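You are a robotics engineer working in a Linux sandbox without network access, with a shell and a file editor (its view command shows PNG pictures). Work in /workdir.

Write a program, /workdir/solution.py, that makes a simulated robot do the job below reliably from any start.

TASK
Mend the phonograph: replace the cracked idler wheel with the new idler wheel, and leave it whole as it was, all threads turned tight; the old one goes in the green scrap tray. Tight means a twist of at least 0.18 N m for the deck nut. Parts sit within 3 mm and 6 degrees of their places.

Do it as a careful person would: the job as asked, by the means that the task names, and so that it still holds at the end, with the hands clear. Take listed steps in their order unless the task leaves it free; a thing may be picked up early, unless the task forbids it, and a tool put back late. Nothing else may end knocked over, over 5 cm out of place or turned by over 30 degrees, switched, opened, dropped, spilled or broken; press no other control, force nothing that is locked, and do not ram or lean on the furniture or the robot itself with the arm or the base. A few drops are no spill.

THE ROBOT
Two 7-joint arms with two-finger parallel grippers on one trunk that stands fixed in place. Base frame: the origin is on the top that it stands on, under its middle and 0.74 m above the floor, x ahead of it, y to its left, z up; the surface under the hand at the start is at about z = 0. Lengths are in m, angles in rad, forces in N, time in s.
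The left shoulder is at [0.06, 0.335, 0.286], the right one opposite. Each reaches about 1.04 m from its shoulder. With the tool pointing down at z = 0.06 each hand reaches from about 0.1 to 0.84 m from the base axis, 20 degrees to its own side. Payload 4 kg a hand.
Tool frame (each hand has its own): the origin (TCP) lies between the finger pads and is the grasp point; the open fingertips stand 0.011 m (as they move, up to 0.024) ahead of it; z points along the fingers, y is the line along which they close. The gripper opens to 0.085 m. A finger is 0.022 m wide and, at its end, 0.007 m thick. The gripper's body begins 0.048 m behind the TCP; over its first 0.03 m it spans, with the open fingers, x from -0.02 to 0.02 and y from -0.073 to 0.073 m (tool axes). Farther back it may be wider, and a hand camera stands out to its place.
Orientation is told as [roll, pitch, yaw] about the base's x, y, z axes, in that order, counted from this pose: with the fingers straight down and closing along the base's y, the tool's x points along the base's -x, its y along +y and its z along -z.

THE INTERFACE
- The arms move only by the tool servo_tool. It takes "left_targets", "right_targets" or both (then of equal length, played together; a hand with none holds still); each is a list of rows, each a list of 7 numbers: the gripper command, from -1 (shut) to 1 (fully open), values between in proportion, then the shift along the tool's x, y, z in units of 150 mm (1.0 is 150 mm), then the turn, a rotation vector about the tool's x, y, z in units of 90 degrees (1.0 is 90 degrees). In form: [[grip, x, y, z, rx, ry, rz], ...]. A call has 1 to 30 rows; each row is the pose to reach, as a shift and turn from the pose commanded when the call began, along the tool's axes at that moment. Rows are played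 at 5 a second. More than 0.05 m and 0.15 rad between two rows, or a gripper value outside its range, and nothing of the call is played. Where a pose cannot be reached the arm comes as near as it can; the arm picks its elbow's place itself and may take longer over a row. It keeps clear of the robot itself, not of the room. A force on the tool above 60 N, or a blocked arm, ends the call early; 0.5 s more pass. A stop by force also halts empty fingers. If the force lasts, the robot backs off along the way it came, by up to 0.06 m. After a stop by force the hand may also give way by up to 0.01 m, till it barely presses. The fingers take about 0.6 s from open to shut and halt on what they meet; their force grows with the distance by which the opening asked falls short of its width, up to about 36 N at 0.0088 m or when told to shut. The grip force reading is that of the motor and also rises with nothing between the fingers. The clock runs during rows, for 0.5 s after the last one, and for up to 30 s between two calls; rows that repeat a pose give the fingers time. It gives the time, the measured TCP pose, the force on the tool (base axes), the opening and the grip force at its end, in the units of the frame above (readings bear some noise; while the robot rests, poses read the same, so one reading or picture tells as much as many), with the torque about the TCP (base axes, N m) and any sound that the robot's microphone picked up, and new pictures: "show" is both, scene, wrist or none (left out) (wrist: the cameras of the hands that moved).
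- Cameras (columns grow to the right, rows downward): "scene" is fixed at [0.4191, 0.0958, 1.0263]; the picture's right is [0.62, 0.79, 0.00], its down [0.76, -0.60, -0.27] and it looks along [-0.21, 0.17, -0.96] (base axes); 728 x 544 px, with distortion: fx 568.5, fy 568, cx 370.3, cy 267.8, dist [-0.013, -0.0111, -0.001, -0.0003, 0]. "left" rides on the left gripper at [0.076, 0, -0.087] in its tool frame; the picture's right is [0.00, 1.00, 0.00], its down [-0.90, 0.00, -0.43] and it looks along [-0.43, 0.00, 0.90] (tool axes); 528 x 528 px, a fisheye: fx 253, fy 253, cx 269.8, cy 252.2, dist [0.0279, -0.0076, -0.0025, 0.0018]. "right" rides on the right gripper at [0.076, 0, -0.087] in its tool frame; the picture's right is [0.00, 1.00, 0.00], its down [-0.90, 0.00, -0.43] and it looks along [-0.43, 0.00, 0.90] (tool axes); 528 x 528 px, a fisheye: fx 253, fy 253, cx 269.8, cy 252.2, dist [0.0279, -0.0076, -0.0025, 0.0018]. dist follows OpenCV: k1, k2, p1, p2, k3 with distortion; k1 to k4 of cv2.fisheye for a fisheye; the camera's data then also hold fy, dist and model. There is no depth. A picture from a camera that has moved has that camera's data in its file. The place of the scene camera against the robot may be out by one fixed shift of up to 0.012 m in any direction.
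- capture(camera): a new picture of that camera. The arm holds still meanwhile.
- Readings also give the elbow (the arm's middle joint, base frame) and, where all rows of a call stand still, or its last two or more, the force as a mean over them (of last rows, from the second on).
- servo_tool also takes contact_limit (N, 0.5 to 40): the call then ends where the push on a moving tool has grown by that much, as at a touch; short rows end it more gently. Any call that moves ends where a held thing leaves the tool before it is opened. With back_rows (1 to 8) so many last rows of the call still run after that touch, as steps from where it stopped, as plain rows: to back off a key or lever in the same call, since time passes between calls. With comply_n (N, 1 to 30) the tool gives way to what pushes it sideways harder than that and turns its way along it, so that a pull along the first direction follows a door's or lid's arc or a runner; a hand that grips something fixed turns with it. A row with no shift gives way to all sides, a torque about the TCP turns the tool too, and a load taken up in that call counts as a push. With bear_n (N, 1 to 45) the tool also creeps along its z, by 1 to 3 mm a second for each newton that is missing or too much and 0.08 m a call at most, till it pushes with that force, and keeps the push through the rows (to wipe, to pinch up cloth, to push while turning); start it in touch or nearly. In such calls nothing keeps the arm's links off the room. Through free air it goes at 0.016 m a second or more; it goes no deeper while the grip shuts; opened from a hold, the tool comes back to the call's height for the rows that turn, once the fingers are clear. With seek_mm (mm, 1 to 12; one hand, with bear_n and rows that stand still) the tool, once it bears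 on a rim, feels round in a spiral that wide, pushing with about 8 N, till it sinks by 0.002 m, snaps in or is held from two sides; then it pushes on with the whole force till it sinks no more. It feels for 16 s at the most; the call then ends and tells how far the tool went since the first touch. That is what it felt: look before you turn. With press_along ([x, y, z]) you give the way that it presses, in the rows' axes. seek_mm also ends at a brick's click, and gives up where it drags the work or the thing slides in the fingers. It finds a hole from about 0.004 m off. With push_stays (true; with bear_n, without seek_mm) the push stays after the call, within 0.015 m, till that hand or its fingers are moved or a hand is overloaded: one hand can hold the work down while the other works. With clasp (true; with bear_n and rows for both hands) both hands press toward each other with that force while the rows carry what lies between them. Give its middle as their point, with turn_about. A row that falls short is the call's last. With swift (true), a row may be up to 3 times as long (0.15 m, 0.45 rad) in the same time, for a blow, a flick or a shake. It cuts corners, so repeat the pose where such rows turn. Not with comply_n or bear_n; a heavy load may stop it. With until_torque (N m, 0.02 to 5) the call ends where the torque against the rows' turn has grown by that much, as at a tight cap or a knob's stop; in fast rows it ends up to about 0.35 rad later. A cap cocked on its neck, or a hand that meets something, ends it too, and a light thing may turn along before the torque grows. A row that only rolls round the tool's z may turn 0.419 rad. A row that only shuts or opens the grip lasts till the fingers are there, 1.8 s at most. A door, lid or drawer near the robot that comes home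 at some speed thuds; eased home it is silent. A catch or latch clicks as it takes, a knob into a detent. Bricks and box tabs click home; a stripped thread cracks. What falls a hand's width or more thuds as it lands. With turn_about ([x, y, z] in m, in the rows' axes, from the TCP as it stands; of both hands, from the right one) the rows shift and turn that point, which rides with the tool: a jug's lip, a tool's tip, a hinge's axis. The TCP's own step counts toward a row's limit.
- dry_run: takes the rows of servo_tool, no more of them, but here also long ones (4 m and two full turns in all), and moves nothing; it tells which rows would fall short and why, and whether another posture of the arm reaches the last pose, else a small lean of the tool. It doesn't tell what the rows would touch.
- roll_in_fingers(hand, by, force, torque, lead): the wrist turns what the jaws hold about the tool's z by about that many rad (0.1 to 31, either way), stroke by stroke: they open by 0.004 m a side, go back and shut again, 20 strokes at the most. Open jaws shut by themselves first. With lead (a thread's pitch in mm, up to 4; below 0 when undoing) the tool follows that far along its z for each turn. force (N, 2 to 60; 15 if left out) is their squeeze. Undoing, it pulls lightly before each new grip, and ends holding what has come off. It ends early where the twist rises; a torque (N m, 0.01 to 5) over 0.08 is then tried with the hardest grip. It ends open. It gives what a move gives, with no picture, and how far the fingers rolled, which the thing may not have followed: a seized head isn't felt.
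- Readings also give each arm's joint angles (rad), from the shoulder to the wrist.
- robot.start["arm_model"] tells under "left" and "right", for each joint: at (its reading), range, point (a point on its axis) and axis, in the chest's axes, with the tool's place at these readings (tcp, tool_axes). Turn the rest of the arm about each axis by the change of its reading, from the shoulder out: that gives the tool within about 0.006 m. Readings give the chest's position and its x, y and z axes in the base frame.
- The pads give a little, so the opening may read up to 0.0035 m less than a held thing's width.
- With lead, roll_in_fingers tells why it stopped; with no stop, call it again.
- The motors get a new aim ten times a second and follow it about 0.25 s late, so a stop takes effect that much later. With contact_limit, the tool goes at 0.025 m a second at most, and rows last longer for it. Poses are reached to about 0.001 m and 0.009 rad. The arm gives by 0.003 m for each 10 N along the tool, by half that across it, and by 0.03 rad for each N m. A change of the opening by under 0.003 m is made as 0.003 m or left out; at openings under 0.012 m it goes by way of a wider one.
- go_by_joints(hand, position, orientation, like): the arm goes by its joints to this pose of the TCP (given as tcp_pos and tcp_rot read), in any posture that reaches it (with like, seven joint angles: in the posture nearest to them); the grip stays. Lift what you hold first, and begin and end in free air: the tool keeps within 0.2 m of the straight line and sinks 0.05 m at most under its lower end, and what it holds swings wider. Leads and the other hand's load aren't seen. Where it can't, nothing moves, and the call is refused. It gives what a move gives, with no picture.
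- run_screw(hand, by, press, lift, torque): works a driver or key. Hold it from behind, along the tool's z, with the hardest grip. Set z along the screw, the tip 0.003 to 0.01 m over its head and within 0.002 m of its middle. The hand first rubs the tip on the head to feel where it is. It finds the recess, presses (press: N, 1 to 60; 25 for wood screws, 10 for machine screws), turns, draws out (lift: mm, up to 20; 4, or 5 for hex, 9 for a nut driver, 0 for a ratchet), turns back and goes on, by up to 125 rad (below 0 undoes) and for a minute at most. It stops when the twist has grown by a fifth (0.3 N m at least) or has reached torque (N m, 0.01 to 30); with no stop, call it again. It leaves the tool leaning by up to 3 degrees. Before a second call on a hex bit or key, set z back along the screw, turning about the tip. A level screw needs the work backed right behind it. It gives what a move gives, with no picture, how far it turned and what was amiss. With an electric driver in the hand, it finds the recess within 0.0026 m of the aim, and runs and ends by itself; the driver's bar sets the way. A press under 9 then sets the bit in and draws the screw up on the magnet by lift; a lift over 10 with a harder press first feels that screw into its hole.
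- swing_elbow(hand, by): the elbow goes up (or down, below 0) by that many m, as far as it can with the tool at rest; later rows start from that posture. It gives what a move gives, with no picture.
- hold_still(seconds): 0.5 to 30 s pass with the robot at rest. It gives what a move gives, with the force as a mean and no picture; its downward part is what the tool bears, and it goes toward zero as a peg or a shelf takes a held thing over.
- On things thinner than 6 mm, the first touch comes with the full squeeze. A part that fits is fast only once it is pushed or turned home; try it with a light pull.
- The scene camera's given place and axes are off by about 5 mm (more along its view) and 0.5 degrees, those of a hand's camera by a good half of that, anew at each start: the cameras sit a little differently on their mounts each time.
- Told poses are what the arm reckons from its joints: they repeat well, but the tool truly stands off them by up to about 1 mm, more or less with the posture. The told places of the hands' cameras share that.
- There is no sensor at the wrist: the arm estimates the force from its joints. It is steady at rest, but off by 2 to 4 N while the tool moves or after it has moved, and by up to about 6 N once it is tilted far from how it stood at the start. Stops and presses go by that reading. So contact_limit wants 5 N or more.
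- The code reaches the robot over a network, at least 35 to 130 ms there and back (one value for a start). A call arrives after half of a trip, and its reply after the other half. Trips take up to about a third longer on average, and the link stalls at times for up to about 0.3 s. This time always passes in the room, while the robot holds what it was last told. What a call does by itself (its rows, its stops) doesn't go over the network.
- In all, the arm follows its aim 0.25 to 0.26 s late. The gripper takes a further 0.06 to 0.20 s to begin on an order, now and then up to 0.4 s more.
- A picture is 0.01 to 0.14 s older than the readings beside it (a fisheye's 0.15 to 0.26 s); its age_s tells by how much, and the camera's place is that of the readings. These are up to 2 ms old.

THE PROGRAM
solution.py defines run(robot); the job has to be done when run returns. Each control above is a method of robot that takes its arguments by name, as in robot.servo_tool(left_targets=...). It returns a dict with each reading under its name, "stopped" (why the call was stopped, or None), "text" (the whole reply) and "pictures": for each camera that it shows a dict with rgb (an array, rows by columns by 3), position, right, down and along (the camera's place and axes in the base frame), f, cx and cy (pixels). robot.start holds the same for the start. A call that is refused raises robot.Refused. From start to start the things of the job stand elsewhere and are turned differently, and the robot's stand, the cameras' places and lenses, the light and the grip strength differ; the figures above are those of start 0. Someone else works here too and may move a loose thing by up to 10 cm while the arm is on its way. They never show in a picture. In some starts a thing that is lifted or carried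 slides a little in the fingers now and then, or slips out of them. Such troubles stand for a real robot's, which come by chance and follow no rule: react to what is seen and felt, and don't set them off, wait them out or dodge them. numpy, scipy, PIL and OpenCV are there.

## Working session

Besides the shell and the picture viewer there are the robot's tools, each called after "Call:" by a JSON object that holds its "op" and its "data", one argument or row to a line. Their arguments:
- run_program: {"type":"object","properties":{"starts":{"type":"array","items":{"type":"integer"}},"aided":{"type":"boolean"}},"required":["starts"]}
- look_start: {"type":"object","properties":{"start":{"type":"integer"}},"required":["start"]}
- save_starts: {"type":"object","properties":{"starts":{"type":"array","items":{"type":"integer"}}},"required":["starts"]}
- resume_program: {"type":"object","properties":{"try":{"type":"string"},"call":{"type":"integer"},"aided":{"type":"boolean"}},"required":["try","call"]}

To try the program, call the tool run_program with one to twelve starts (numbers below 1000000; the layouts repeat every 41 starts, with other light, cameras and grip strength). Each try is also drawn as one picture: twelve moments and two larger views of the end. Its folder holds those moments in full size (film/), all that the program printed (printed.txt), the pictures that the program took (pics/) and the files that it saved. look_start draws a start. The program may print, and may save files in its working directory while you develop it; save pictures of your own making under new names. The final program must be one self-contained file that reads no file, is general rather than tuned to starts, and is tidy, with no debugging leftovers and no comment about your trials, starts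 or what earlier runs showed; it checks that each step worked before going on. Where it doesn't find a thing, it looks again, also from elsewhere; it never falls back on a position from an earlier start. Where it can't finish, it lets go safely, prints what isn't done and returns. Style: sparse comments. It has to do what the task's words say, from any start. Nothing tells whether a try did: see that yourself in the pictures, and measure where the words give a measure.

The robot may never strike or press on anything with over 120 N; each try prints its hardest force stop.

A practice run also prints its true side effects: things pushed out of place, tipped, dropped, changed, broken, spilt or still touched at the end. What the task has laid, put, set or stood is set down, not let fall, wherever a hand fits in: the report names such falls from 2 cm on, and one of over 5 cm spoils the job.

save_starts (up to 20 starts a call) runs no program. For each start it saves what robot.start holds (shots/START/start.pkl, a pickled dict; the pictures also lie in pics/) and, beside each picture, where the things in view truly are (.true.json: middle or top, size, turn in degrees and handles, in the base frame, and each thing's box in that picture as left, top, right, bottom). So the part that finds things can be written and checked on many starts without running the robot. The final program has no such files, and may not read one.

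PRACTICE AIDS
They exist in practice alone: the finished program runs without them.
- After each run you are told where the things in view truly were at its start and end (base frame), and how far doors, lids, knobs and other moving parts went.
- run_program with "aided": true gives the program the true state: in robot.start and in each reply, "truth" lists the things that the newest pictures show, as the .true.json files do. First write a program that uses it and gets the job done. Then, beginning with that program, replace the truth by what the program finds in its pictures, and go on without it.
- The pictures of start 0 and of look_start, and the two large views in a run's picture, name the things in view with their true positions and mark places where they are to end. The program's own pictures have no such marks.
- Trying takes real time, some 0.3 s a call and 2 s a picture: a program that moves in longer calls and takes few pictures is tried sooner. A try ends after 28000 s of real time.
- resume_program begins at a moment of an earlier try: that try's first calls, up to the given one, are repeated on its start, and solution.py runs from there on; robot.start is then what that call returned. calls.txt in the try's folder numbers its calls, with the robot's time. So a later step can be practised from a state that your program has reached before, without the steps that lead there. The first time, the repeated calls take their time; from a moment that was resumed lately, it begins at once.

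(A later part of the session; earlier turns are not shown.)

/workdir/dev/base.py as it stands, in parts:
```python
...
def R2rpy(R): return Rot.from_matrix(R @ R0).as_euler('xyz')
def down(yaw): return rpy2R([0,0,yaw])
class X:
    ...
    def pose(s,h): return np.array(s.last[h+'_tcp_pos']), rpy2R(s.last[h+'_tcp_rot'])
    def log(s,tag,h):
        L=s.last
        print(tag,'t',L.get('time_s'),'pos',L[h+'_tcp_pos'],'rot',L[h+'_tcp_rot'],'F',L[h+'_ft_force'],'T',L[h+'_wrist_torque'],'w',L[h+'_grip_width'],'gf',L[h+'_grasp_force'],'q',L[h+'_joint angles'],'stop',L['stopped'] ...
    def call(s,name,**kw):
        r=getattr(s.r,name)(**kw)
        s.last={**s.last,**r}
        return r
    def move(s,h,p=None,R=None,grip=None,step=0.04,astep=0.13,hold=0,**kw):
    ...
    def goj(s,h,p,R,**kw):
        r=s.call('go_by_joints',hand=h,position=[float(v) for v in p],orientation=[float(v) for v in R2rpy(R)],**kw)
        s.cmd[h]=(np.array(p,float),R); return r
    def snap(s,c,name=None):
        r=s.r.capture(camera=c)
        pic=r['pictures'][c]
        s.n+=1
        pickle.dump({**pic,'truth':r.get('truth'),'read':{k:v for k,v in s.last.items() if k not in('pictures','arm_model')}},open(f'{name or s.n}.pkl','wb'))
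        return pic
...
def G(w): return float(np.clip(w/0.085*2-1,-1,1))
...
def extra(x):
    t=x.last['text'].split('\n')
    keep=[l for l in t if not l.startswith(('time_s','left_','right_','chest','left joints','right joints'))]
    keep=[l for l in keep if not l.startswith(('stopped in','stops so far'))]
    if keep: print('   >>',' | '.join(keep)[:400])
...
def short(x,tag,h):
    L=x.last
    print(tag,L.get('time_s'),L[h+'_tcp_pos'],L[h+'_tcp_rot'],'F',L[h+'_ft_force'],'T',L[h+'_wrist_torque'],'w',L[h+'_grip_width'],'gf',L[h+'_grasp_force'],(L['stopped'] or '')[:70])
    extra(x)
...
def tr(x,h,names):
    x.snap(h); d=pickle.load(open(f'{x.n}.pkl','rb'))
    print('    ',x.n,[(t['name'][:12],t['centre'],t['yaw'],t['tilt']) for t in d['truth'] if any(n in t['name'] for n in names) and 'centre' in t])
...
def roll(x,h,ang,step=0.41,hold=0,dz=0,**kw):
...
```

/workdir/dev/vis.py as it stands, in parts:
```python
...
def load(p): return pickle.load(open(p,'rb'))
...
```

```bash
cd /workdir; head -44 runs/013_start3/printed.txt | cut -c1-190; tail -1 runs/013_start3/calls.txt
```

```text
shut 890.9 [0.4171, 0.1607, 0.1003] [-0.002, 0.002, -2.272] F [-0.7, 0.4, 0.2] T [-0.08, 0.0, -0.02] w 0.0073 gf 39.6 
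2 [-0.0001 -0.0003  0.0155]
   894.0 [0.4171, 0.1607, 0.1005] [-0.002, 0.002, -2.155] F [-1.9, 1.5, -0.1] T [-0.06, -0.11, -0.11] w 0.0069 gf 39.8 stopped in row 4 (left hand): the force on the tool changed by as much
1.2 [-0.0001  0.      0.0156]
   897.4 [0.4171, 0.161, 0.1006] [0.0, -0.007, -2.155] F [-1.2, 1.0, -0.1] T [-0.27, -0.17, -0.11] w 0.0069 gf 39.1 stopped in row 5 (left hand): the force on the tool changed by as much
-1.2 [-0.0001 -0.0002  0.0156]
   900.8 [0.4171, 0.1608, 0.1006] [-0.004, 0.005, -2.205] F [-1.6, 0.1, -0.4] T [-0.09, -0.18, -0.12] w 0.0069 gf 39.8 stopped in row 4 (left hand): the force on the tool changed by as much
0.7 [-0.0002  0.0001  0.0157]
   904.2 [0.417, 0.1611, 0.1007] [0.007, -0.002, -2.179] F [-1.5, -0.4, 0.1] T [-0.05, -0.16, -0.1] w 0.0069 gf 39.9 stopped in row 4 (left hand): the force on the tool changed by as much
0 [0.     0.     0.0157]
   907.5 [0.4172, 0.161, 0.1007] [-0.002, -0.006, -2.18] F [-1.3, -0.1, 0.0] T [-0.16, -0.33, -0.14] w 0.0069 gf 39.9 stopped in row 4 (left hand): the force on the tool changed by as much
     1 [('phonograph c', [0.392, 0.161, 0.053], -170.0, 0), ('deck plate', [0.417, 0.161, 0.064], -171.0, 0)]
NUT
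at 917.4 [0.3699, 0.3392, 0.0281] [0.007, 0.002, -1.201] F [-1.4, -0.2, -0.1] T [-0.05, -0.22, 0.03] w 0.0399 gf 0.0 
shut 918.5 [0.37, 0.3392, 0.028] [0.007, 0.002, -1.201] F [-1.3, -0.2, -0.1] T [-0.07, -0.21, 0.03] w 0.0261 gf 39.8 
lift 919.5 [0.3699, 0.3394, 0.0327] [0.007, 0.0, -1.201] F [-0.4, 0.0, -0.7] T [-0.09, -0.11, -0.14] w 0.0261 gf 39.8 
up 920.6 [0.3693, 0.3383, 0.1512] [0.007, 0.0, -1.201] F [-2.2, -0.2, -1.6] T [0.05, -0.26, -0.11] w 0.0261 gf 39.6 
     4 [('deck nut', [0.517, 0.102, 0.088], 30.0, 0), ('deck nut', [0.41, 0.326, 0.008], 151.0, 0)]
trial (5, 0) [4.9 0.1] -> [ 5.2 -0.2 12. ] [-0.3, 0.3, -0.7] stop
trial (2.5, 0) [2.5 0. ] -> [ 2.4 -0.3 12. ] [-0.4, 0.9, 0.7] stop
trial (0, 1.7) [0.1 1.1] -> [-0.3  1.2 12.2] [0.2, 1.3, 1.1] stop
trial (0, 0) [ 0.2 -0.1] -> [-0.1 -0.6  5.9] [-1.0, 0.1, -0.2] stop
turn 951.0 [0.5156, 0.0996, 0.0921] [-0.002, -0.009, 0.213] F [-2.8, -0.5, 3.6] T [-0.1, -0.18, -0.07] w 0.0261 gf 39.3 
[-0.101, 1.011, -1.108, 1.562, 0.965, 1.185, 1.723]
back 956.9 [0.5159, 0.0996, 0.0919] [0.011, 0.001, -1.065] F [-0.9, 0.2, -0.6] T [0.05, -0.2, -0.01] w 0.0356 gf 0.0 
     5 [('deck nut', [0.516, 0.1, 0.072], 105.0, 0), ('deck nut', [0.41, 0.326, 0.008], 151.0, 0)]
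shut 957.9 [0.5158, 0.0998, 0.092] [0.009, 0.0, -1.065] F [-1.7, -2.6, -0.2] T [0.08, -0.26, 0.0] w 0.0251 gf 39.6 
turn 963.0 [0.5146, 0.0995, 0.0913] [-0.003, -0.005, 0.208] F [-5.1, -2.0, 2.8] T [-0.04, -0.36, 0.04] w 0.0241 gf 39.3 
[-0.105, 1.012, -1.108, 1.566, 0.965, 1.182, 1.728]
back 968.9 [0.5146, 0.1001, 0.0913] [0.009, 0.004, -1.065] F [-0.6, -0.1, 0.0] T [-0.1, -0.06, 0.0] w 0.036 gf 0.1 
shut 970.1 [0.5158, 0.0999, 0.0916] [0.007, 0.004, -1.066] F [-1.6, -2.1, 0.3] T [-0.21, -0.14, -0.06] w 0.0257 gf 40.1 
turn 975.9 [0.5154, 0.0997, 0.0911] [-0.002, -0.002, 0.213] F [-3.9, -2.6, 1.6] T [-0.15, -0.27, -0.08] w 0.0257 gf 40.0 
[-0.133, 1.08, -1.216, 1.557, 1.051, 1.264, 1.676]
back 981.7 [0.5149, 0.0998, 0.0911] [0.007, 0.002, -1.067] F [-1.1, -0.1, 0.2] T [-0.11, -0.16, -0.04] w 0.0363 gf 0.1 
shut 982.6 [0.5155, 0.1003, 0.0912] [0.007, 0.002, -1.068] F [-0.6, -1.1, 0.3] T [-0.08, -0.17, -0.09] w 0.0257 gf 40.0 
turn 988.4 [0.5147, 0.0996, 0.0906] [0.0, -0.005, 0.209] F [-2.7, -3.5, 0.8] T [0.11, -0.23, 0.02] w 0.0257 gf 39.7 
[-0.112, 1.033, -1.14, 1.562, 0.991, 1.208, 1.71]
back 994.2 [0.5147, 0.0998, 0.0911] [0.009, 0.0, -1.061] F [-0.6, 0.2, -1.4] T [-0.16, -0.1, -0.06] w 0.0363 gf 0.0 
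     6 [('deck nut', [0.516, 0.1, 0.069], -44.0, 0), ('deck nut', [0.41, 0.326, 0.008], 151.0, 0)]
shut 995.6 [0.5154, 0.1005, 0.0908] [0.007, 0.0, -1.063] F [-1.7, -0.7, -0.4] T [-0.28, -0.12, -0.04] w 0.0248 gf 39.4 
turn 1000.8 [0.5151, 0.1002, 0.09] [-0.005, -0.009, 0.215] F [-3.1, -1.5, 0.7] T [-0.15, -0.19, -0.04] w 0.0241 gf 39.8 
[-0.136, 1.082, -1.222, 1.567, 1.063, 1.26, 1.662]
back 1006.5 [0.5158, 0.1005, 0.091] [0.012, 0.002, -1.058] F [-1.0, 0.0, -0.1] T [-0.13, -0.15, -0.17] w 0.036 gf 0.1 
shut 1007.6 [0.5158, 0.1008, 0.0905] [0.012, 0.003, -1.068] F [-0.9, -0.2, 0.0] T [-0.02, -0.2, 0.01] w 0.0257 gf 39.5 
521 1032.2 s capture
```

```bash
cd /workdir; cat > dev/e11.py <<'E'
def run(robot):
    x=X(robot); h='left'; x.grip[h]=-1
    roll(x,h,3.5,step=0.12,until_torque=0.2); short(x,'turn',h); tr(x,h,['nut','case'])
    for k in range(14):
        roll(x,h,0.04,hold=2); short(x,'more',h)
        if abs(x.last['left_wrist_torque'][2])>0.62: break
    tr(x,h,['nut','case'])
    x.move(h,grip=G(0.036),hold=2); short(x,'open',h)
    x.move(h,grip=-1,hold=2); short(x,'shut',h)
    for k in range(10):
        roll(x,h,-0.03,hold=2); short(x,'undo',h)
    tr(x,h,['nut','case'])
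    roll(x,h,-0.8); x.move(h,grip=G(0.036),hold=1)
    x.call('roll_in_fingers',hand=h,by=4.0,force=30,torque=0.35,lead=1.0); short(x,'rif',h); x.cmd[h]=x.pose(h);tr(x,h,['nut','case'])
    x.move(h,grip=-1,hold=2); short(x,'shut',h)
    for k in range(8):
        roll(x,h,-0.03,hold=2); short(x,'undo',h)
    tr(x,h,['nut','case'])
E
cat dev/base.py dev/e11.py > solution.py
```

```text
(no output)
```

Call:
{"op": "resume_program", "data": {
  "try": "runs/013_start3",
  "call": 521,
  "aided": true
}}

```text
start 3: the program ran to its end; ended at 1100 s after 44 calls; force stops 0; side effects: rp nut1 is still touched; picture: runs/014_start3/film.png
truly, at the start (base frame, m): phonograph case middle [0.392, 0.161, 0.053], turned -170.0 degrees; new idler wheel middle [0.591, 0.03, 0.009], turned 20.0 degrees; deck plate middle [0.417, 0.161, 0.064], turned -170.0 degrees; turntable platter middle [0.417, 0.161, 0.079], turned -170.0 degrees; singles adaptor ring middle [0.417, 0.161, 0.086], turned -170.0 degrees; deck nut middle [0.516, 0.1, 0.067], turned -170.0 degrees; deck nut middle [0.318, 0.222, 0.067], turned -170.0 degrees; spindle cap middle [0.417, 0.161, 0.104], turned -170.0 degrees; green scrap tray top [0.132, 0.0, 0.004], turned -5.0 degrees; leaflet middle [0.523, -0.249, 0.133], turned 164.0 degrees; scrap tray middle [0.132, 0.0, 0.011], turned 175.0 degrees
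truly, at the end (base frame, m): phonograph case middle [0.392, 0.162, 0.053], turned -170.0 degrees; deck plate middle [0.417, 0.161, 0.064], turned -171.0 degrees; turntable platter middle [0.68, 0.25, 0.017], turned -170.0 degrees; singles adaptor ring middle [0.46, 0.331, 0.008], turned -170.0 degrees; deck nut middle [0.516, 0.101, 0.067], turned 20.0 degrees; deck nut middle [0.41, 0.326, 0.008], turned 151.0 degrees; spindle cap middle [0.55, 0.33, 0.008], turned -170.0 degrees; cracked idler wheel middle [0.133, 0.001, 0.013], turned -126.0 degrees; green scrap tray top [0.132, 0.0, 0.004], turned -5.0 degrees; leaflet middle [0.523, -0.249, 0.133], turned 164.0 degrees; scrap tray middle [0.132, 0.0, 0.011], turned 175.0 degrees
89] [-0.002, -0.002, 1.768] F [0.8, 1.0, -0.4] T [-0.34, 0.14, -0.21] w 0.0257 gf 39.8 
undo 1065.5 [0.5166, 0.0993, 0.0891] [-0.002, -0.002, 1.789] F [0.3, 0.6, -0.9] T [0.03, -0.29, -0.2] w 0.0257 gf 40.0 
undo 1066.7 [0.5166, 0.0993, 0.0891] [-0.002, -0.002, 1.822] F [-1.4, 0.3, -0.3] T [0.16, -0.31, -0.34] w 0.0257 gf 39.0 
undo 1067.8 [0.5165, 0.0994, 0.0892] [-0.007, 0.002, 1.854] F [-0.2, -0.4, -0.3] T [0.06, -0.18, -0.31] w 0.0257 gf 40.1 
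undo 1069.0 [0.5166, 0.0994, 0.0892] [-0.007, 0.002, 1.885] F [-1.0, -0.9, -0.5] T [0.19, -0.25, -0.36] w 0.0257 gf 39.3 
undo 1070.2 [0.5166, 0.0994, 0.0893] [-0.007, 0.002, 1.918] F [0.9, -0.6, -0.2] T [-0.05, 0.18, -0.1] w 0.0257 gf 39.5 
     3 [('phonograph c', [0.392, 0.162, 0.053], -170.0, 0), ('deck nut', [0.517, 0.101, 0.067], 31.0, 0), ('deck nut', [0.41, 0.326, 0.008], 151.0, 0)]
rif 1088.6 [0.5162, 0.1012, 0.0885] [-0.003, -0.009, 1.333] F [0.5, 0.6, -0.4] T [-0.14, 0.12, -0.08] w 0.038 gf 0.1 the twist at the wrist rose to the torque asked for
   >> fingers rolled: 1.239 | strokes: 3 | stopped: the twist at the wrist rose to the torque asked for
     4 [('phonograph c', [0.392, 0.162, 0.053], -170.0, 0), ('deck nut', [0.516, 0.101, 0.067], 10.0, 0), ('deck nut', [0.41, 0.326, 0.008], 151.0, 0)]
shut 1090.2 [0.5162, 0.1012, 0.0885] [-0.003, -0.009, 1.335] F [1.2, 0.9, -0.3] T [-0.17, -0.1, -0.04] w 0.0241 gf 40.3 
undo 1091.3 [0.5162, 0.1011, 0.0885] [-0.002, -0.009, 1.355] F [0.9, -0.8, -0.9] T [0.07, 0.15, -0.25] w 0.0241 gf 39.4 
undo 1092.5 [0.5162, 0.101, 0.0885] [-0.001, -0.009, 1.38] F [0.1, -0.3, 0.1] T [0.03, -0.3, -0.37] w 0.0241 gf 39.7 
undo 1093.7 [0.5162, 0.1009, 0.0885] [0.0, -0.009, 1.409] F [-1.1, -0.6, 0.8] T [-0.1, 0.18, -0.49] w 0.0244 gf 39.7 
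undo 1094.8 [0.5161, 0.101, 0.0884] [-0.004, -0.007, 1.44] F [0.8, 0.2, -0.2] T [-0.22, -0.04, -0.35] w 0.0244 gf 39.5 
undo 1096.0 [0.5161, 0.1009, 0.0884] [-0.004, -0.007, 1.475] F [0.0, 0.3, 0.1] T [-0.2, -0.14, -0.27] w 0.0244 gf 39.6 
undo 1097.1 [0.5161, 0.1009, 0.0884] [-0.002, -0.007, 1.503] F [0.0, 0.5, 0.5] T [-0.2, -0.12, -0.22] w 0.0244 gf 39.6 
undo 1098.3 [0.5161, 0.1009, 0.0884] [-0.002, -0.007, 1.53] F [0.3, 1.1, -0.3] T [-0.24, -0.02, -0.19] w 0.0244 gf 39.4 
undo 1099.7 [0.516, 0.101, 0.0883] [-0.005, -0.005, 1.564] F [-1.2, 0.5, 0.0] T [0.05, -0.42, -0.3] w 0.0244 gf 40.2 
     5 [('phonograph c', [0.392, 0.162, 0.053], -170.0, 0), ('deck nut', [0.516, 0.101, 0.067], 20.0, 0), ('deck nut', [0.41, 0.326, 0.008], 151.0, 0)]
```

```bash
cd /workdir; head -26 runs/014_start3/printed.txt | cut -c1-190; tail -1 runs/014_start3/calls.txt
```

```text
turn 1038.2 [0.5168, 0.0997, 0.0894] [-0.007, 0.003, 2.173] F [-0.6, 1.1, 0.5] T [-0.16, -0.09, -0.12] w 0.0251 gf 39.8 stopped in row 27 (left hand): the torque grew by the amount asked; th
     1 [('phonograph c', [0.392, 0.162, 0.053], -170.0, 0), ('deck nut', [0.517, 0.101, 0.067], 22.0, 0), ('deck nut', [0.41, 0.326, 0.008], 151.0, 0)]
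more 1039.4 [0.5168, 0.0997, 0.0894] [-0.007, 0.002, 2.147] F [-2.1, 0.9, 1.6] T [-0.14, -0.1, 0.06] w 0.0251 gf 39.7 
more 1040.5 [0.5168, 0.0997, 0.0893] [-0.005, 0.003, 2.108] F [-3.1, -0.2, 1.0] T [0.01, -0.45, 0.17] w 0.0251 gf 40.0 
more 1041.7 [0.5167, 0.0996, 0.0893] [-0.008, -0.002, 2.069] F [-0.6, -0.2, -1.0] T [-0.2, -0.05, 0.41] w 0.0251 gf 40.3 
more 1042.8 [0.5167, 0.0996, 0.0893] [-0.009, -0.002, 2.03] F [0.1, -1.0, -0.8] T [-0.04, 0.21, 0.35] w 0.0257 gf 40.0 
more 1044.0 [0.5166, 0.0998, 0.0892] [-0.007, -0.002, 1.988] F [-0.4, -1.1, 0.3] T [0.13, -0.1, 0.23] w 0.0257 gf 39.7 
more 1045.2 [0.5165, 0.0997, 0.0892] [-0.007, -0.002, 1.947] F [0.8, -0.1, 0.6] T [-0.05, -0.07, 0.34] w 0.0257 gf 39.2 
more 1046.3 [0.5165, 0.0997, 0.0892] [-0.007, -0.002, 1.906] F [0.6, 0.2, 0.0] T [-0.17, -0.05, 0.43] w 0.0261 gf 39.4 
more 1047.5 [0.5164, 0.0999, 0.0891] [-0.005, -0.003, 1.867] F [-0.4, 0.2, 2.2] T [-0.14, 0.37, 0.03] w 0.0261 gf 39.8 
more 1048.6 [0.5165, 0.0995, 0.0891] [-0.005, -0.004, 1.824] F [0.7, -0.7, 0.3] T [-0.17, 0.42, 0.09] w 0.0261 gf 40.3 
more 1049.8 [0.5164, 0.0997, 0.0891] [-0.003, -0.003, 1.787] F [-1.2, 0.7, 1.2] T [-0.04, 0.0, 0.11] w 0.0261 gf 39.4 
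more 1051.0 [0.5164, 0.0996, 0.0891] [-0.003, -0.004, 1.745] F [0.0, -0.2, 0.8] T [-0.12, 0.06, 0.15] w 0.0261 gf 39.7 
more 1052.1 [0.5163, 0.0997, 0.089] [-0.004, -0.003, 1.705] F [-1.1, 0.4, -0.1] T [-0.06, -0.18, 0.08] w 0.0257 gf 39.7 
more 1053.3 [0.5163, 0.0994, 0.089] [-0.005, 0.0, 1.665] F [0.6, -0.2, -0.4] T [-0.1, 0.29, 0.11] w 0.0257 gf 39.8 
more 1054.4 [0.5163, 0.0992, 0.089] [-0.004, -0.002, 1.621] F [-2.1, 0.3, 1.4] T [0.06, 0.31, -0.07] w 0.0257 gf 40.3 
     2 [('phonograph c', [0.392, 0.162, 0.053], -170.0, 0), ('deck nut', [0.517, 0.101, 0.067], 14.0, 0), ('deck nut', [0.41, 0.326, 0.008], 151.0, 0)]
open 1056.3 [0.5163, 0.0992, 0.0889] [-0.003, -0.002, 1.618] F [0.3, -0.3, 0.0] T [0.06, 0.04, -0.09] w 0.0363 gf 0.0 
shut 1057.8 [0.5163, 0.0992, 0.0889] [-0.004, -0.002, 1.616] F [0.0, -0.2, 1.6] T [0.08, 0.25, -0.34] w 0.0251 gf 39.6 
undo 1059.0 [0.5163, 0.0993, 0.0889] [-0.002, 0.0, 1.641] F [0.0, -2.9, 0.1] T [0.03, -0.2, -0.36] w 0.0251 gf 39.2 
undo 1060.1 [0.5164, 0.0992, 0.089] [-0.004, -0.005, 1.67] F [-0.1, -3.1, -0.3] T [-0.14, 0.24, -0.38] w 0.0257 gf 39.7 
undo 1061.3 [0.5164, 0.0993, 0.0889] [-0.002, -0.002, 1.702] F [-1.2, -2.4, -0.5] T [-0.09, -0.33, -0.25] w 0.0257 gf 39.8 
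undo 1062.5 [0.5165, 0.0993, 0.0889] [-0.002, -0.002, 1.733] F [0.6, -0.8, -0.4] T [-0.15, -0.09, -0.07] w 0.0257 gf 40.2 
undo 1064.4 [0.5165, 0.0993, 0.089] [-0.002, -0.002, 1.768] F [0.8, 1.0, -0.4] T [-0.34, 0.14, -0.21] w 0.0257 gf 39.8 
undo 1065.5 [0.5166, 0.0993, 0.0891] [-0.002, -0.002, 1.789] F [0.3, 0.6, -0.9] T [0.03, -0.29, -0.2] w 0.0257 gf 40.0 
undo 1066.7 [0.5166, 0.0993, 0.0891] [-0.002, -0.002, 1.822] F [-1.4, 0.3, -0.3] T [0.16, -0.31, -0.34] w 0.0257 gf 39.0 
565 1099.7 s capture
```

```bash
cd /workdir; cat > dev/kin.py <<'E'
UP = np.array([0.0, 0.0, 1.0])
FLIP = np.diag([-1.0, 1.0, -1.0])
HANDS = ("left", "right")
SHOULDER = {"left": np.array([0.06, 0.33, 0.286]), "right": np.array([0.06, -0.33, 0.286])}
UPPER_ARM, FOREARM, WRIST = 0.4208, 0.3143, 0.3095
JOINT_LIMIT = np.array([3.05, 2.2, 3.05, 2.53, 3.05, 2.04, 3.05])
JOINT_SIGN = {"left": np.array([-1, 1, 1, 1, 1, 1, 1]), "right": np.array([1, 1, -1, 1, -1, 1, -1])}


def turn(axis, angle):
    angle = np.asarray(angle, float)
    c, s = np.cos(angle), np.sin(angle)
    i, j = (axis + 1) % 3, (axis + 2) % 3
    m = np.zeros(angle.shape + (3, 3))
    m[..., axis, axis] = 1
    m[..., i, i], m[..., i, j], m[..., j, i], m[..., j, j] = c, -s, s, c
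    return m


def forward(hand, joints):
    q = np.asarray(joints, float) * JOINT_SIGN[hand]
    r = turn(2, q[..., 0]) @ turn(1, q[..., 1])
    elbow = SHOULDER[hand] + UPPER_ARM * r[..., 2]
    r = r @ turn(2, q[..., 2]) @ turn(1, q[..., 3])
    wrist = elbow + FOREARM * r[..., 2]
    r = r @ turn(2, q[..., 4]) @ turn(1, q[..., 5]) @ turn(2, q[..., 6] + np.pi)
    return wrist + WRIST * r[..., 2], r, elbow, wrist


def inverse(hand, pos, rot):
    wrist = pos - WRIST * rot[..., 2]
    d = wrist - SHOULDER[hand]
    span = np.linalg.norm(d, axis=-1)
    azimuth = np.arctan2(d[..., 1], d[..., 0])
    bend = np.arccos(np.clip((span**2 - UPPER_ARM**2 - FOREARM**2) / (2 * UPPER_ARM * FOREARM), -1, 1))
    lift = np.arccos(d[..., 2] / span) - np.arctan2(FOREARM * np.sin(bend), UPPER_ARM + FOREARM * np.cos(bend))
    m = np.swapaxes(turn(2, azimuth) @ turn(1, lift + bend), -1, -2) @ rot @ turn(2, np.pi)
    side = np.where(m[..., 0, 2] < 0, -1, 1)
    q5 = np.arctan2(side * m[..., 1, 2], side * m[..., 0, 2])
    q6 = side * np.arccos(np.clip(m[..., 2, 2], -1, 1))
    m = np.swapaxes(turn(2, q5) @ turn(1, q6), -1, -2) @ m
    q7 = np.arctan2(m[..., 1, 0], m[..., 0, 0])
    return np.stack([azimuth, lift, 0 * lift, bend, q5, q6, q7], -1) * JOINT_SIGN[hand]
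E
cat > dev/e12.py <<'E'
def both(x,paths,**kw):
    n=max(len(p) for p in paths.values())
    for i in range(0,n,30):
        a={}
        for h,path in paths.items():
            path=list(path)+[path[-1]]*(n-len(path)); pc,Rc=x.cmd[h]
            a[h+'_targets']=[[float(v) for v in [x.grip[h],*(Rc.T@(q-pc)/0.15),*(Rot.from_matrix(Rc.T@Q).as_rotvec()/(np.pi/2))]] for q,Q in path[i:i+30]]
            x.cmd[h]=path[min(i+29,n-1)]
        r=x.call('servo_tool',**a,**kw); extra(x)
        if r['stopped'] or 'out of reach' in r['text']:
            for h in paths: x.cmd[h]=x.pose(h)
            break
def line(a,b):
    rv=Rot.from_matrix(a[1].T@b[1]).as_rotvec(); n=int(max(1,np.ceil(np.linalg.norm(b[0]-a[0])/0.045),np.ceil(np.linalg.norm(rv)/0.14)))
    return [(a[0]+(b[0]-a[0])*k/n,a[1]@Rot.from_rotvec(rv*k/n).as_matrix()) for k in range(1,n+1)]
def run(robot):
    import time
    x=X(robot); tr0={t['name']:t for t in robot.start['truth']}
    S={'left':1,'right':-1}
    both(x,{h:line(x.cmd[h],(x.cmd[h][0]*[1,1,0]+[0,0,0.42],down(0)))+line((x.cmd[h][0]*[1,1,0]+[0,0,0.42],down(0)),(np.array([0.36,0.24*S[h],0.47]),down(0))) for h in HANDS})
    for h in HANDS: x.log('survey',h); x.snap(h,'survey_'+h)
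    for h in HANDS:
        q=np.array([0,-0.1,0,0.75,0,1.6,0.0]); q[6]=np.sign(x.last[h+'_joint angles'][6])*1.2
        p,R,_,_=forward(h,q)
        try: x.goj(h,p,R,like=[float(v) for v in q]); x.log('idle',h); extra(x)
        except robot.Refused as e: print('refused',e)
        x.snap(h,'idle_'+h)
    x.snap('scene','scene')
    c=np.array(tr0['deck plate']['centre'][:2])
    h=min(HANDS,key=lambda h:abs(np.linalg.norm(c-SHOULDER[h][:2])-0.48))
    az=np.arctan2(*(c-SHOULDER[h][:2])[::-1]); sg=np.sign(x.last[h+'_joint angles'][6])*JOINT_SIGN[h][6]
    p=np.array([*c,0.3]); R=down(az+np.pi-sg*1.6)
    if np.linalg.norm(c-SHOULDER[h][:2])>0.62: p[2]=0.2
    try: x.goj(h,p,R,like=[float(v) for v in inverse(h,p,R)]); x.log('over',h); print(inverse(h,p,R).round(2)); extra(x)
    except robot.Refused as e: print('refused',e); return
    x.snap(h,'c0')
    for i,(d,z) in enumerate([(-1.6,0.15),(0,0.15),(1.6,0.15),(1.6,0.2)]):
        x.move(h,[*c,z],down(az+np.pi+sg*d),hold=1); x.log('cal',h); extra(x); x.snap(h,f'c{i+1}')
E
cat dev/base.py dev/kin.py dev/e12.py > solution.py; python3 -c "
exec(open('solution.py').read())
st=pickle.load(open('shots/0/start.pkl','rb'))
for h in HANDS:
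    p,R,e,w=forward(h,st[h+'_joint angles']); print(p,st[h+'_tcp_pos'],R2rpy(R),e,st[h+'_elbow']); print(inverse(h,p,R),st[h+'_joint angles'], forward(h,inverse(h,p,R))[0])
print(forward('left',[0,-0.1,0,0.75,0,1.6,0.0]))
"
```

```text
[0.47685242 0.5383121  0.3088834 ] [0.4846, 0.5401, 0.3054] [-0.00193018 -0.00119999  0.00074087] [0.24260619 0.33420068 0.66509098] [0.2459, 0.341, 0.6631]
[-4.64931697e-01  3.82449090e-01  0.00000000e+00  1.37400000e+00
 -2.30282741e-03  1.38493517e+00 -2.67697536e+00] [-0.023, 0.449, 0.703, 1.374, -0.29, 1.422, -2.423] [0.47685242 0.5383121  0.3088834 ]
[0.37723365 0.00930279 0.33488128] [0.376, 0.0099, 0.3345] [-0.00029744  0.00027832  0.00040731] [ 0.16392329 -0.21884703  0.67832335] [0.168, -0.223, 0.6781]
[ 8.19000000e-01  3.70000000e-01 -0.00000000e+00  1.30900000e+00
 -3.35193837e-17  1.46300000e+00  2.32300000e+00] [0.819, 0.37, 0.0, 1.309, 0.0, 1.463, 2.323] [0.37723365 0.00930279 0.33488128]
(array([0.44901384, 0.33      , 0.76048715]), array([[ 6.28173623e-01,  7.69290816e-17,  7.78073197e-01],
       [ 1.22464680e-16, -1.00000000e+00,  0.00000000e+00],
       [ 7.78073197e-01,  9.52864850e-17, -6.28173623e-01]]), array([0.0179901 , 0.33      , 0.70469775]), array([0.20820019, 0.33      , 0.95490689]))
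```

Call:
{"op": "run_program", "data": {
  "starts": [0,1,4,6,9,10,16,21,26,29,34,38],
  "aided": true
}}

```text
start 0: the program ran to its end; ended at 31 s after 18 calls; force stops 0; side effects: none; picture: runs/015_start0/film.png
truly, at the start (base frame, m): phonograph case middle [0.301, 0.177, 0.053], turned 66.0 degrees; new idler wheel middle [0.053, -0.089, 0.009], turned 9.0 degrees; deck plate middle [0.286, 0.156, 0.064], turned 66.0 degrees; turntable platter middle [0.286, 0.156, 0.079], turned 66.0 degrees; singles adaptor ring middle [0.286, 0.156, 0.086], turned 66.0 degrees; deck nut middle [0.18, 0.108, 0.067], turned 66.0 degrees; deck nut middle [0.391, 0.205, 0.067], turned 66.0 degrees; spindle cap middle [0.286, 0.156, 0.104], turned 66.0 degrees; green scrap tray top [0.223, 0.446, 0.004], turned -87.0 degrees; scrap tray middle [0.223, 0.446, 0.011], turned 93.0 degrees
truly, at the end (base frame, m): phonograph case middle [0.301, 0.177, 0.053], turned 66.0 degrees; new idler wheel middle [0.053, -0.089, 0.009], turned 9.0 degrees; deck plate middle [0.286, 0.156, 0.064], turned 66.0 degrees; turntable platter middle [0.286, 0.156, 0.079], turned 66.0 degrees; singles adaptor ring middle [0.286, 0.156, 0.086], turned 66.0 degrees; deck nut middle [0.18, 0.108, 0.067], turned 66.0 degrees; deck nut middle [0.391, 0.205, 0.067], turned 66.0 degrees; spindle cap middle [0.286, 0.156, 0.104], turned 66.0 degrees; green scrap tray top [0.223, 0.446, 0.004], turned -87.0 degrees; scrap tray middle [0.223, 0.446, 0.011], turned 93.0 degrees
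survey t 4.4 pos [0.3599, 0.2393, 0.471] rot [0.0, -0.002, 0.0] F [-0.8, 1.6, -1.5] T [-0.24, -0.09, -0.12] w 0.0853 gf 0.1 q [1.667, 0.293, 1.894, 1.346, -0.293, 1.876, -2.993] stop None
survey t 4.4 pos [0.3598, -0.2397, 0.4706] rot [0.0, 0.0, 0.0] F [-0.9, 0.8, 1.0] T [-0.15, -0.04, -0.15] w 0.0853 gf 0.0 q [0.41, 0.016, 0.126, 1.319, -0.002, 1.808, 2.855] stop None
idle t 10.7 pos [0.4485, 0.3301, 0.7605] rot [0.854, 0.285, -1.812] F [0.6, 0.6, -2.5] T [-0.25, -0.3, -0.02] w 0.0853 gf 0.1 q [0.002, -0.096, 0.009, 0.742, -0.005, 1.609, -1.196] stop None
idle t 16.4 pos [0.449, -0.3298, 0.7609] rot [0.857, 0.286, -1.81] F [0.4, -0.1, -1.7] T [-0.28, 0.16, -0.07] w 0.0853 gf 0.1 q [0.07, -0.101, 0.054, 0.749, 0.016, 1.6, 1.196] stop None
over t 20.3 pos [0.2856, 0.1562, 0.2995] rot [-0.005, -0.002, -0.408] F [0.4, -0.8, 0.8] T [0.14, 0.1, -0.21] w 0.0853 gf 0.0 q [1.117, 0.565, -0.033, 1.11, 0.019, 1.473, 1.587] stop None
[ 1.14  0.56 -0.    1.12 -0.    1.47  1.6 ]
cal t 22.0 pos [0.2861, 0.156, 0.1502] rot [-0.003, 0.0, -0.408] F [0.7, 0.8, 0.3] T [-0.17, 0.1, -0.05] w 0.0853 gf 0.0 q [1.117, 0.677, -0.03, 1.407, 0.021, 1.061, 1.583] stop None
cal t 25.6 pos [0.2863, 0.1559, 0.1498] rot [-0.004, 0.0, -2.007] F [-0.9, 0.0, 1.7] T [0.05, -0.07, -0.01] w 0.0853 gf 0.0 q [1.354, 0.689, 0.389, 1.424, -0.281, 1.082, 0.222] stop None
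cal t 29.1 pos [0.286, 0.1559, 0.1501] rot [0.0, 0.002, 2.676] F [0.7, 0.8, 1.2] T [-0.18, 0.15, -0.12] w 0.0853 gf 0.1 q [1.573, 0.773, 0.799, 1.435, -0.571, 1.173, -1.162] stop None
cal t 30.5 pos [0.2864, 0.1558, 0.1999] rot [-0.002, 0.003, 2.676] F [0.1, -0.7, -0.4] T [0.08, -0.01, -0.21] w 0.0853 gf 0.1 q [1.574, 0.716, 0.819, 1.36, -0.52, 1.285, -1.203] stop None

start 1: the program ran to its end; ended at 29 s after 18 calls; force stops 0; side effects: none; picture: runs/015_start1/film.png
truly, at the start (base frame, m): phonograph case middle [0.36, -0.219, 0.053], turned 151.0 degrees; new idler wheel middle [0.171, -0.37, 0.009], turned -131.0 degrees; deck plate middle [0.379, -0.236, 0.064], turned 151.0 degrees; turntable platter middle [0.379, -0.236, 0.079], turned 151.0 degrees; singles adaptor ring middle [0.379, -0.236, 0.086], turned 151.0 degrees; deck nut middle [0.417, -0.346, 0.067], turned 151.0 degrees; deck nut middle [0.342, -0.126, 0.067], turned 151.0 degrees; spindle cap middle [0.379, -0.236, 0.104], turned 151.0 degrees; green scrap tray top [0.078, -0.105, 0.004], turned -46.0 degrees; parts bin middle [0.396, -0.863, 0.063], turned 135.0 degrees
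truly, at the end (base frame, m): phonograph case middle [0.36, -0.219, 0.053], turned 151.0 degrees; new idler wheel middle [0.171, -0.37, 0.009], turned -131.0 degrees; deck plate middle [0.379, -0.236, 0.064], turned 151.0 degrees; turntable platter middle [0.379, -0.236, 0.079], turned 151.0 degrees; singles adaptor ring middle [0.379, -0.236, 0.086], turned 151.0 degrees; deck nut middle [0.417, -0.346, 0.067], turned 151.0 degrees; deck nut middle [0.342, -0.126, 0.067], turned 151.0 degrees; spindle cap middle [0.379, -0.236, 0.104], turned 151.0 degrees; green scrap tray top [0.078, -0.105, 0.004], turned -46.0 degrees; scrap tray middle [0.078, -0.105, 0.011], turned 134.0 degrees
survey t 4.0 pos [0.3593, 0.2399, 0.4697] rot [-0.002, -0.002, 0.0] F [2.1, -1.3, -1.0] T [0.24, 0.4, 0.12] w 0.0851 gf 0.1 q [0.363, 0.014, 0.079, 1.325, -0.003, 1.803, 2.855] stop None
survey t 4.0 pos [0.3598, -0.2399, 0.4701] rot [-0.003, 0.0, 0.002] F [0.2, 0.2, -0.1] T [-0.07, -0.01, -0.02] w 0.0851 gf 0.1 q [1.508, 0.461, 2.019, 1.346, -0.447, 1.967, -2.768] stop None
idle t 9.7 pos [0.4492, 0.33, 0.7604] rot [-0.855, 0.279, 1.811] F [-1.1, -1.8, -0.6] T [0.15, -0.05, 0.2] w 0.0851 gf 0.1 q [0.056, -0.098, 0.038, 0.745, 0.019, 1.604, 1.197] stop None
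idle t 15.6 pos [0.4494, -0.3301, 0.7606] rot [-0.858, 0.29, 1.806] F [-1.5, 2.0, -0.2] T [0.07, -0.32, -0.19] w 0.0851 gf 0.1 q [0.052, -0.103, 0.037, 0.754, 0.019, 1.597, -1.206] stop None
over t 19.1 pos [0.3785, -0.2358, 0.2993] rot [0.001, 0.0, 1.829] F [0.5, 0.3, 0.0] T [0.07, -0.07, 0.0] w 0.0851 gf 0.1 q [0.171, 0.084, -0.122, 1.799, 0.01, 1.26, -1.609] stop None
[ 0.29  0.08 -0.    1.8  -0.    1.26 -1.6 ]
cal t 20.7 pos [0.3792, -0.2359, 0.1497] rot [0.001, 0.0, 1.829] F [0.8, 0.3, -0.3] T [-0.03, 0.03, -0.08] w 0.0851 gf 0.0 q [0.288, 0.286, 0.007, 2.105, -0.003, 0.75, -1.59] stop None
cal t 24.2 pos [0.3789, -0.2356, 0.1496] rot [-0.004, 0.002, -2.854] F [0.9, 0.0, -0.7] T [0.02, 0.1, 0.05] w 0.0851 gf 0.1 q [0.003, 0.309, -0.342, 2.1, 0.145, 0.754, -0.148] stop None
cal t 27.6 pos [0.3785, -0.2363, 0.1497] rot [0.002, -0.002, -1.25] F [0.1, -0.4, 0.2] T [0.03, 0.04, -0.11] w 0.0851 gf 0.1 q [-0.311, 0.389, -0.766, 2.091, 0.379, 0.799, 1.204] stop None
cal t 28.8 pos [0.3787, -0.2364, 0.2001] rot [0.003, -0.002, -1.252] F [0.3, 0.4, 0.6] T [-0.06, 0.02, 0.12] w 0.0851 gf 0.1 q [-0.391, 0.293, -0.833, 2.004, 0.269, 0.953, 1.312] stop None

start 4: the program ran to its end; ended at 26 s after 18 calls; force stops 0; side effects: none; picture: runs/015_start4/film.png
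truly, at the start (base frame, m): phonograph case middle [0.478, -0.055, 0.053], turned 170.0 degrees; new idler wheel middle [0.634, 0.128, 0.009], turned 150.0 degrees; deck plate middle [0.502, -0.064, 0.064], turned 170.0 degrees; turntable platter middle [0.502, -0.064, 0.079], turned 170.0 degrees; singles adaptor ring middle [0.502, -0.064, 0.086], turned 170.0 degrees; deck nut middle [0.574, -0.155, 0.067], turned 170.0 degrees; deck nut middle [0.43, 0.027, 0.067], turned 170.0 degrees; spindle cap middle [0.502, -0.064, 0.104], turned 170.0 degrees; green scrap tray top [0.359, 0.164, 0.004], turned -160.0 degrees; leaflet middle [0.522, -0.302, 0.133], turned 178.0 degrees; scrap tray middle [0.359, 0.164, 0.011], turned 20.0 degrees
truly, at the end (base frame, m): phonograph case middle [0.478, -0.055, 0.053], turned 170.0 degrees; new idler wheel middle [0.634, 0.128, 0.009], turned 150.0 degrees; deck plate middle [0.502, -0.064, 0.064], turned 170.0 degrees; turntable platter middle [0.502, -0.064, 0.079], turned 170.0 degrees; singles adaptor ring middle [0.502, -0.064, 0.086], turned 170.0 degrees; deck nut middle [0.574, -0.155, 0.067], turned 170.0 degrees; deck nut middle [0.43, 0.027, 0.067], turned 170.0 degrees; spindle cap middle [0.502, -0.064, 0.104], turned 170.0 degrees; green scrap tray top [0.359, 0.164, 0.004], turned -160.0 degrees; leaflet middle [0.522, -0.302, 0.133], turned 178.0 degrees; scrap tray middle [0.359, 0.164, 0.011], turned 20.0 degrees
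survey t 1.8 pos [0.3588, 0.2401, 0.4704] rot [0.0, 0.0, 0.0] F [-0.3, -1.3, -0.9] T [0.11, -0.07, -0.06] w 0.0852 gf 0.0 q [-0.183, 0.031, -0.49, 1.307, 0.014, 1.806, 2.838] stop None
survey t 1.8 pos [0.3596, -0.2395, 0.47] rot [0.002, -0.002, 0.0] F [0.8, 0.0, -0.8] T [0.03, 0.03, -0.07] w 0.0852 gf 0.0 q [-0.897, 0.182, -1.443, 1.295, 0.185, 1.819, 2.644] stop None
idle t 7.5 pos [0.4483, 0.3297, 0.7604] rot [-0.857, 0.283, 1.812] F [0.5, -2.5, -0.3] T [-0.02, -0.06, 0.65] w 0.0852 gf 0.0 q [-0.021, -0.099, -0.014, 0.749, -0.003, 1.602, 1.204] stop None
idle t 12.6 pos [0.449, -0.3305, 0.7604] rot [0.855, 0.289, -1.812] F [0.0, -1.8, -0.7] T [-0.09, -0.19, 0.16] w 0.0852 gf 0.1 q [-0.012, -0.099, 0.003, 0.747, -0.014, 1.602, 1.206] stop None
over t 15.3 pos [0.5017, -0.0642, 0.299] rot [0.002, 0.0, -0.998] F [0.2, -1.0, -0.3] T [0.11, -0.06, 0.09] w 0.0852 gf 0.1 q [0.518, 0.508, -0.035, 1.208, 0.017, 1.426, 1.592] stop None
[ 0.54  0.51 -0.    1.2  -0.    1.43  1.6 ]
cal t 17.1 pos [0.5017, -0.0643, 0.1498] rot [0.002, 0.002, -0.998] F [-1.0, -1.2, 1.0] T [0.23, -0.08, 0.06] w 0.0852 gf 0.1 q [0.504, 0.634, -0.056, 1.497, 0.037, 1.011, 1.574] stop None
cal t 20.7 pos [0.5022, -0.064, 0.1499] rot [0.004, 0.0, -2.597] F [1.6, -1.4, 0.6] T [0.17, 0.25, -0.03] w 0.0852 gf 0.0 q [0.773, 0.648, 0.386, 1.504, -0.262, 1.038, 0.218] stop None
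cal t 24.4 pos [0.5019, -0.0638, 0.1499] rot [-0.005, -0.001, 2.084] F [1.1, -1.4, -0.7] T [0.16, 0.24, -0.07] w 0.0852 gf 0.0 q [0.993, 0.724, 0.782, 1.52, -0.546, 1.121, -1.155] stop None
cal t 25.9 pos [0.5018, -0.0644, 0.2003] rot [0.002, -0.002, 2.084] F [-0.3, -1.4, 0.2] T [0.2, -0.02, -0.06] w 0.0852 gf 0.2 q [0.997, 0.667, 0.805, 1.438, -0.49, 1.246, -1.199] stop None

start 6: the program ran to its end; ended at 29 s after 18 calls; force stops 0; side effects: none; picture: runs/015_start6/film.png
truly, at the start (base frame, m): phonograph case middle [0.262, -0.139, 0.053], turned -92.0 degrees; new idler wheel middle [0.113, 0.177, 0.009], turned 125.0 degrees; deck plate middle [0.268, -0.114, 0.064], turned -92.0 degrees; turntable platter middle [0.268, -0.114, 0.079], turned -92.0 degrees; singles adaptor ring middle [0.268, -0.114, 0.086], turned -92.0 degrees; deck nut middle [0.348, -0.03, 0.067], turned -92.0 degrees; deck nut middle [0.188, -0.198, 0.067], turned -92.0 degrees; spindle cap middle [0.268, -0.114, 0.104], turned -92.0 degrees; green scrap tray top [0.315, -0.366, 0.004], turned 69.0 degrees; parts bin middle [0.53, -0.65, 0.063], turned -90.0 degrees; leaflet middle [0.576, -0.238, 0.133], turned -71.0 degrees; scrap tray middle [0.315, -0.366, 0.011], turned -111.0 degrees
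truly, at the end (base frame, m): phonograph case middle [0.262, -0.139, 0.053], turned -92.0 degrees; new idler wheel middle [0.113, 0.177, 0.009], turned 125.0 degrees; deck plate middle [0.268, -0.114, 0.064], turned -92.0 degrees; turntable platter middle [0.268, -0.114, 0.079], turned -92.0 degrees; singles adaptor ring middle [0.268, -0.114, 0.086], turned -92.0 degrees; deck nut middle [0.348, -0.03, 0.067], turned -92.0 degrees; deck nut middle [0.188, -0.198, 0.067], turned -92.0 degrees; spindle cap middle [0.268, -0.114, 0.104], turned -92.0 degrees; green scrap tray top [0.315, -0.366, 0.004], turned 69.0 degrees; scrap tray middle [0.315, -0.366, 0.011], turned -111.0 degrees; leaflet middle [0.576, -0.238, 0.133], turned -71.0 degrees
survey t 3.3 pos [0.3593, 0.2408, 0.4699] rot [-0.005, -0.002, 0.007] F [0.7, 0.1, -2.3] T [0.21, -0.01, -0.17] w 0.0852 gf 0.1 q [0.464, 0.009, 0.187, 1.328, -0.005, 1.803, 2.855] stop None
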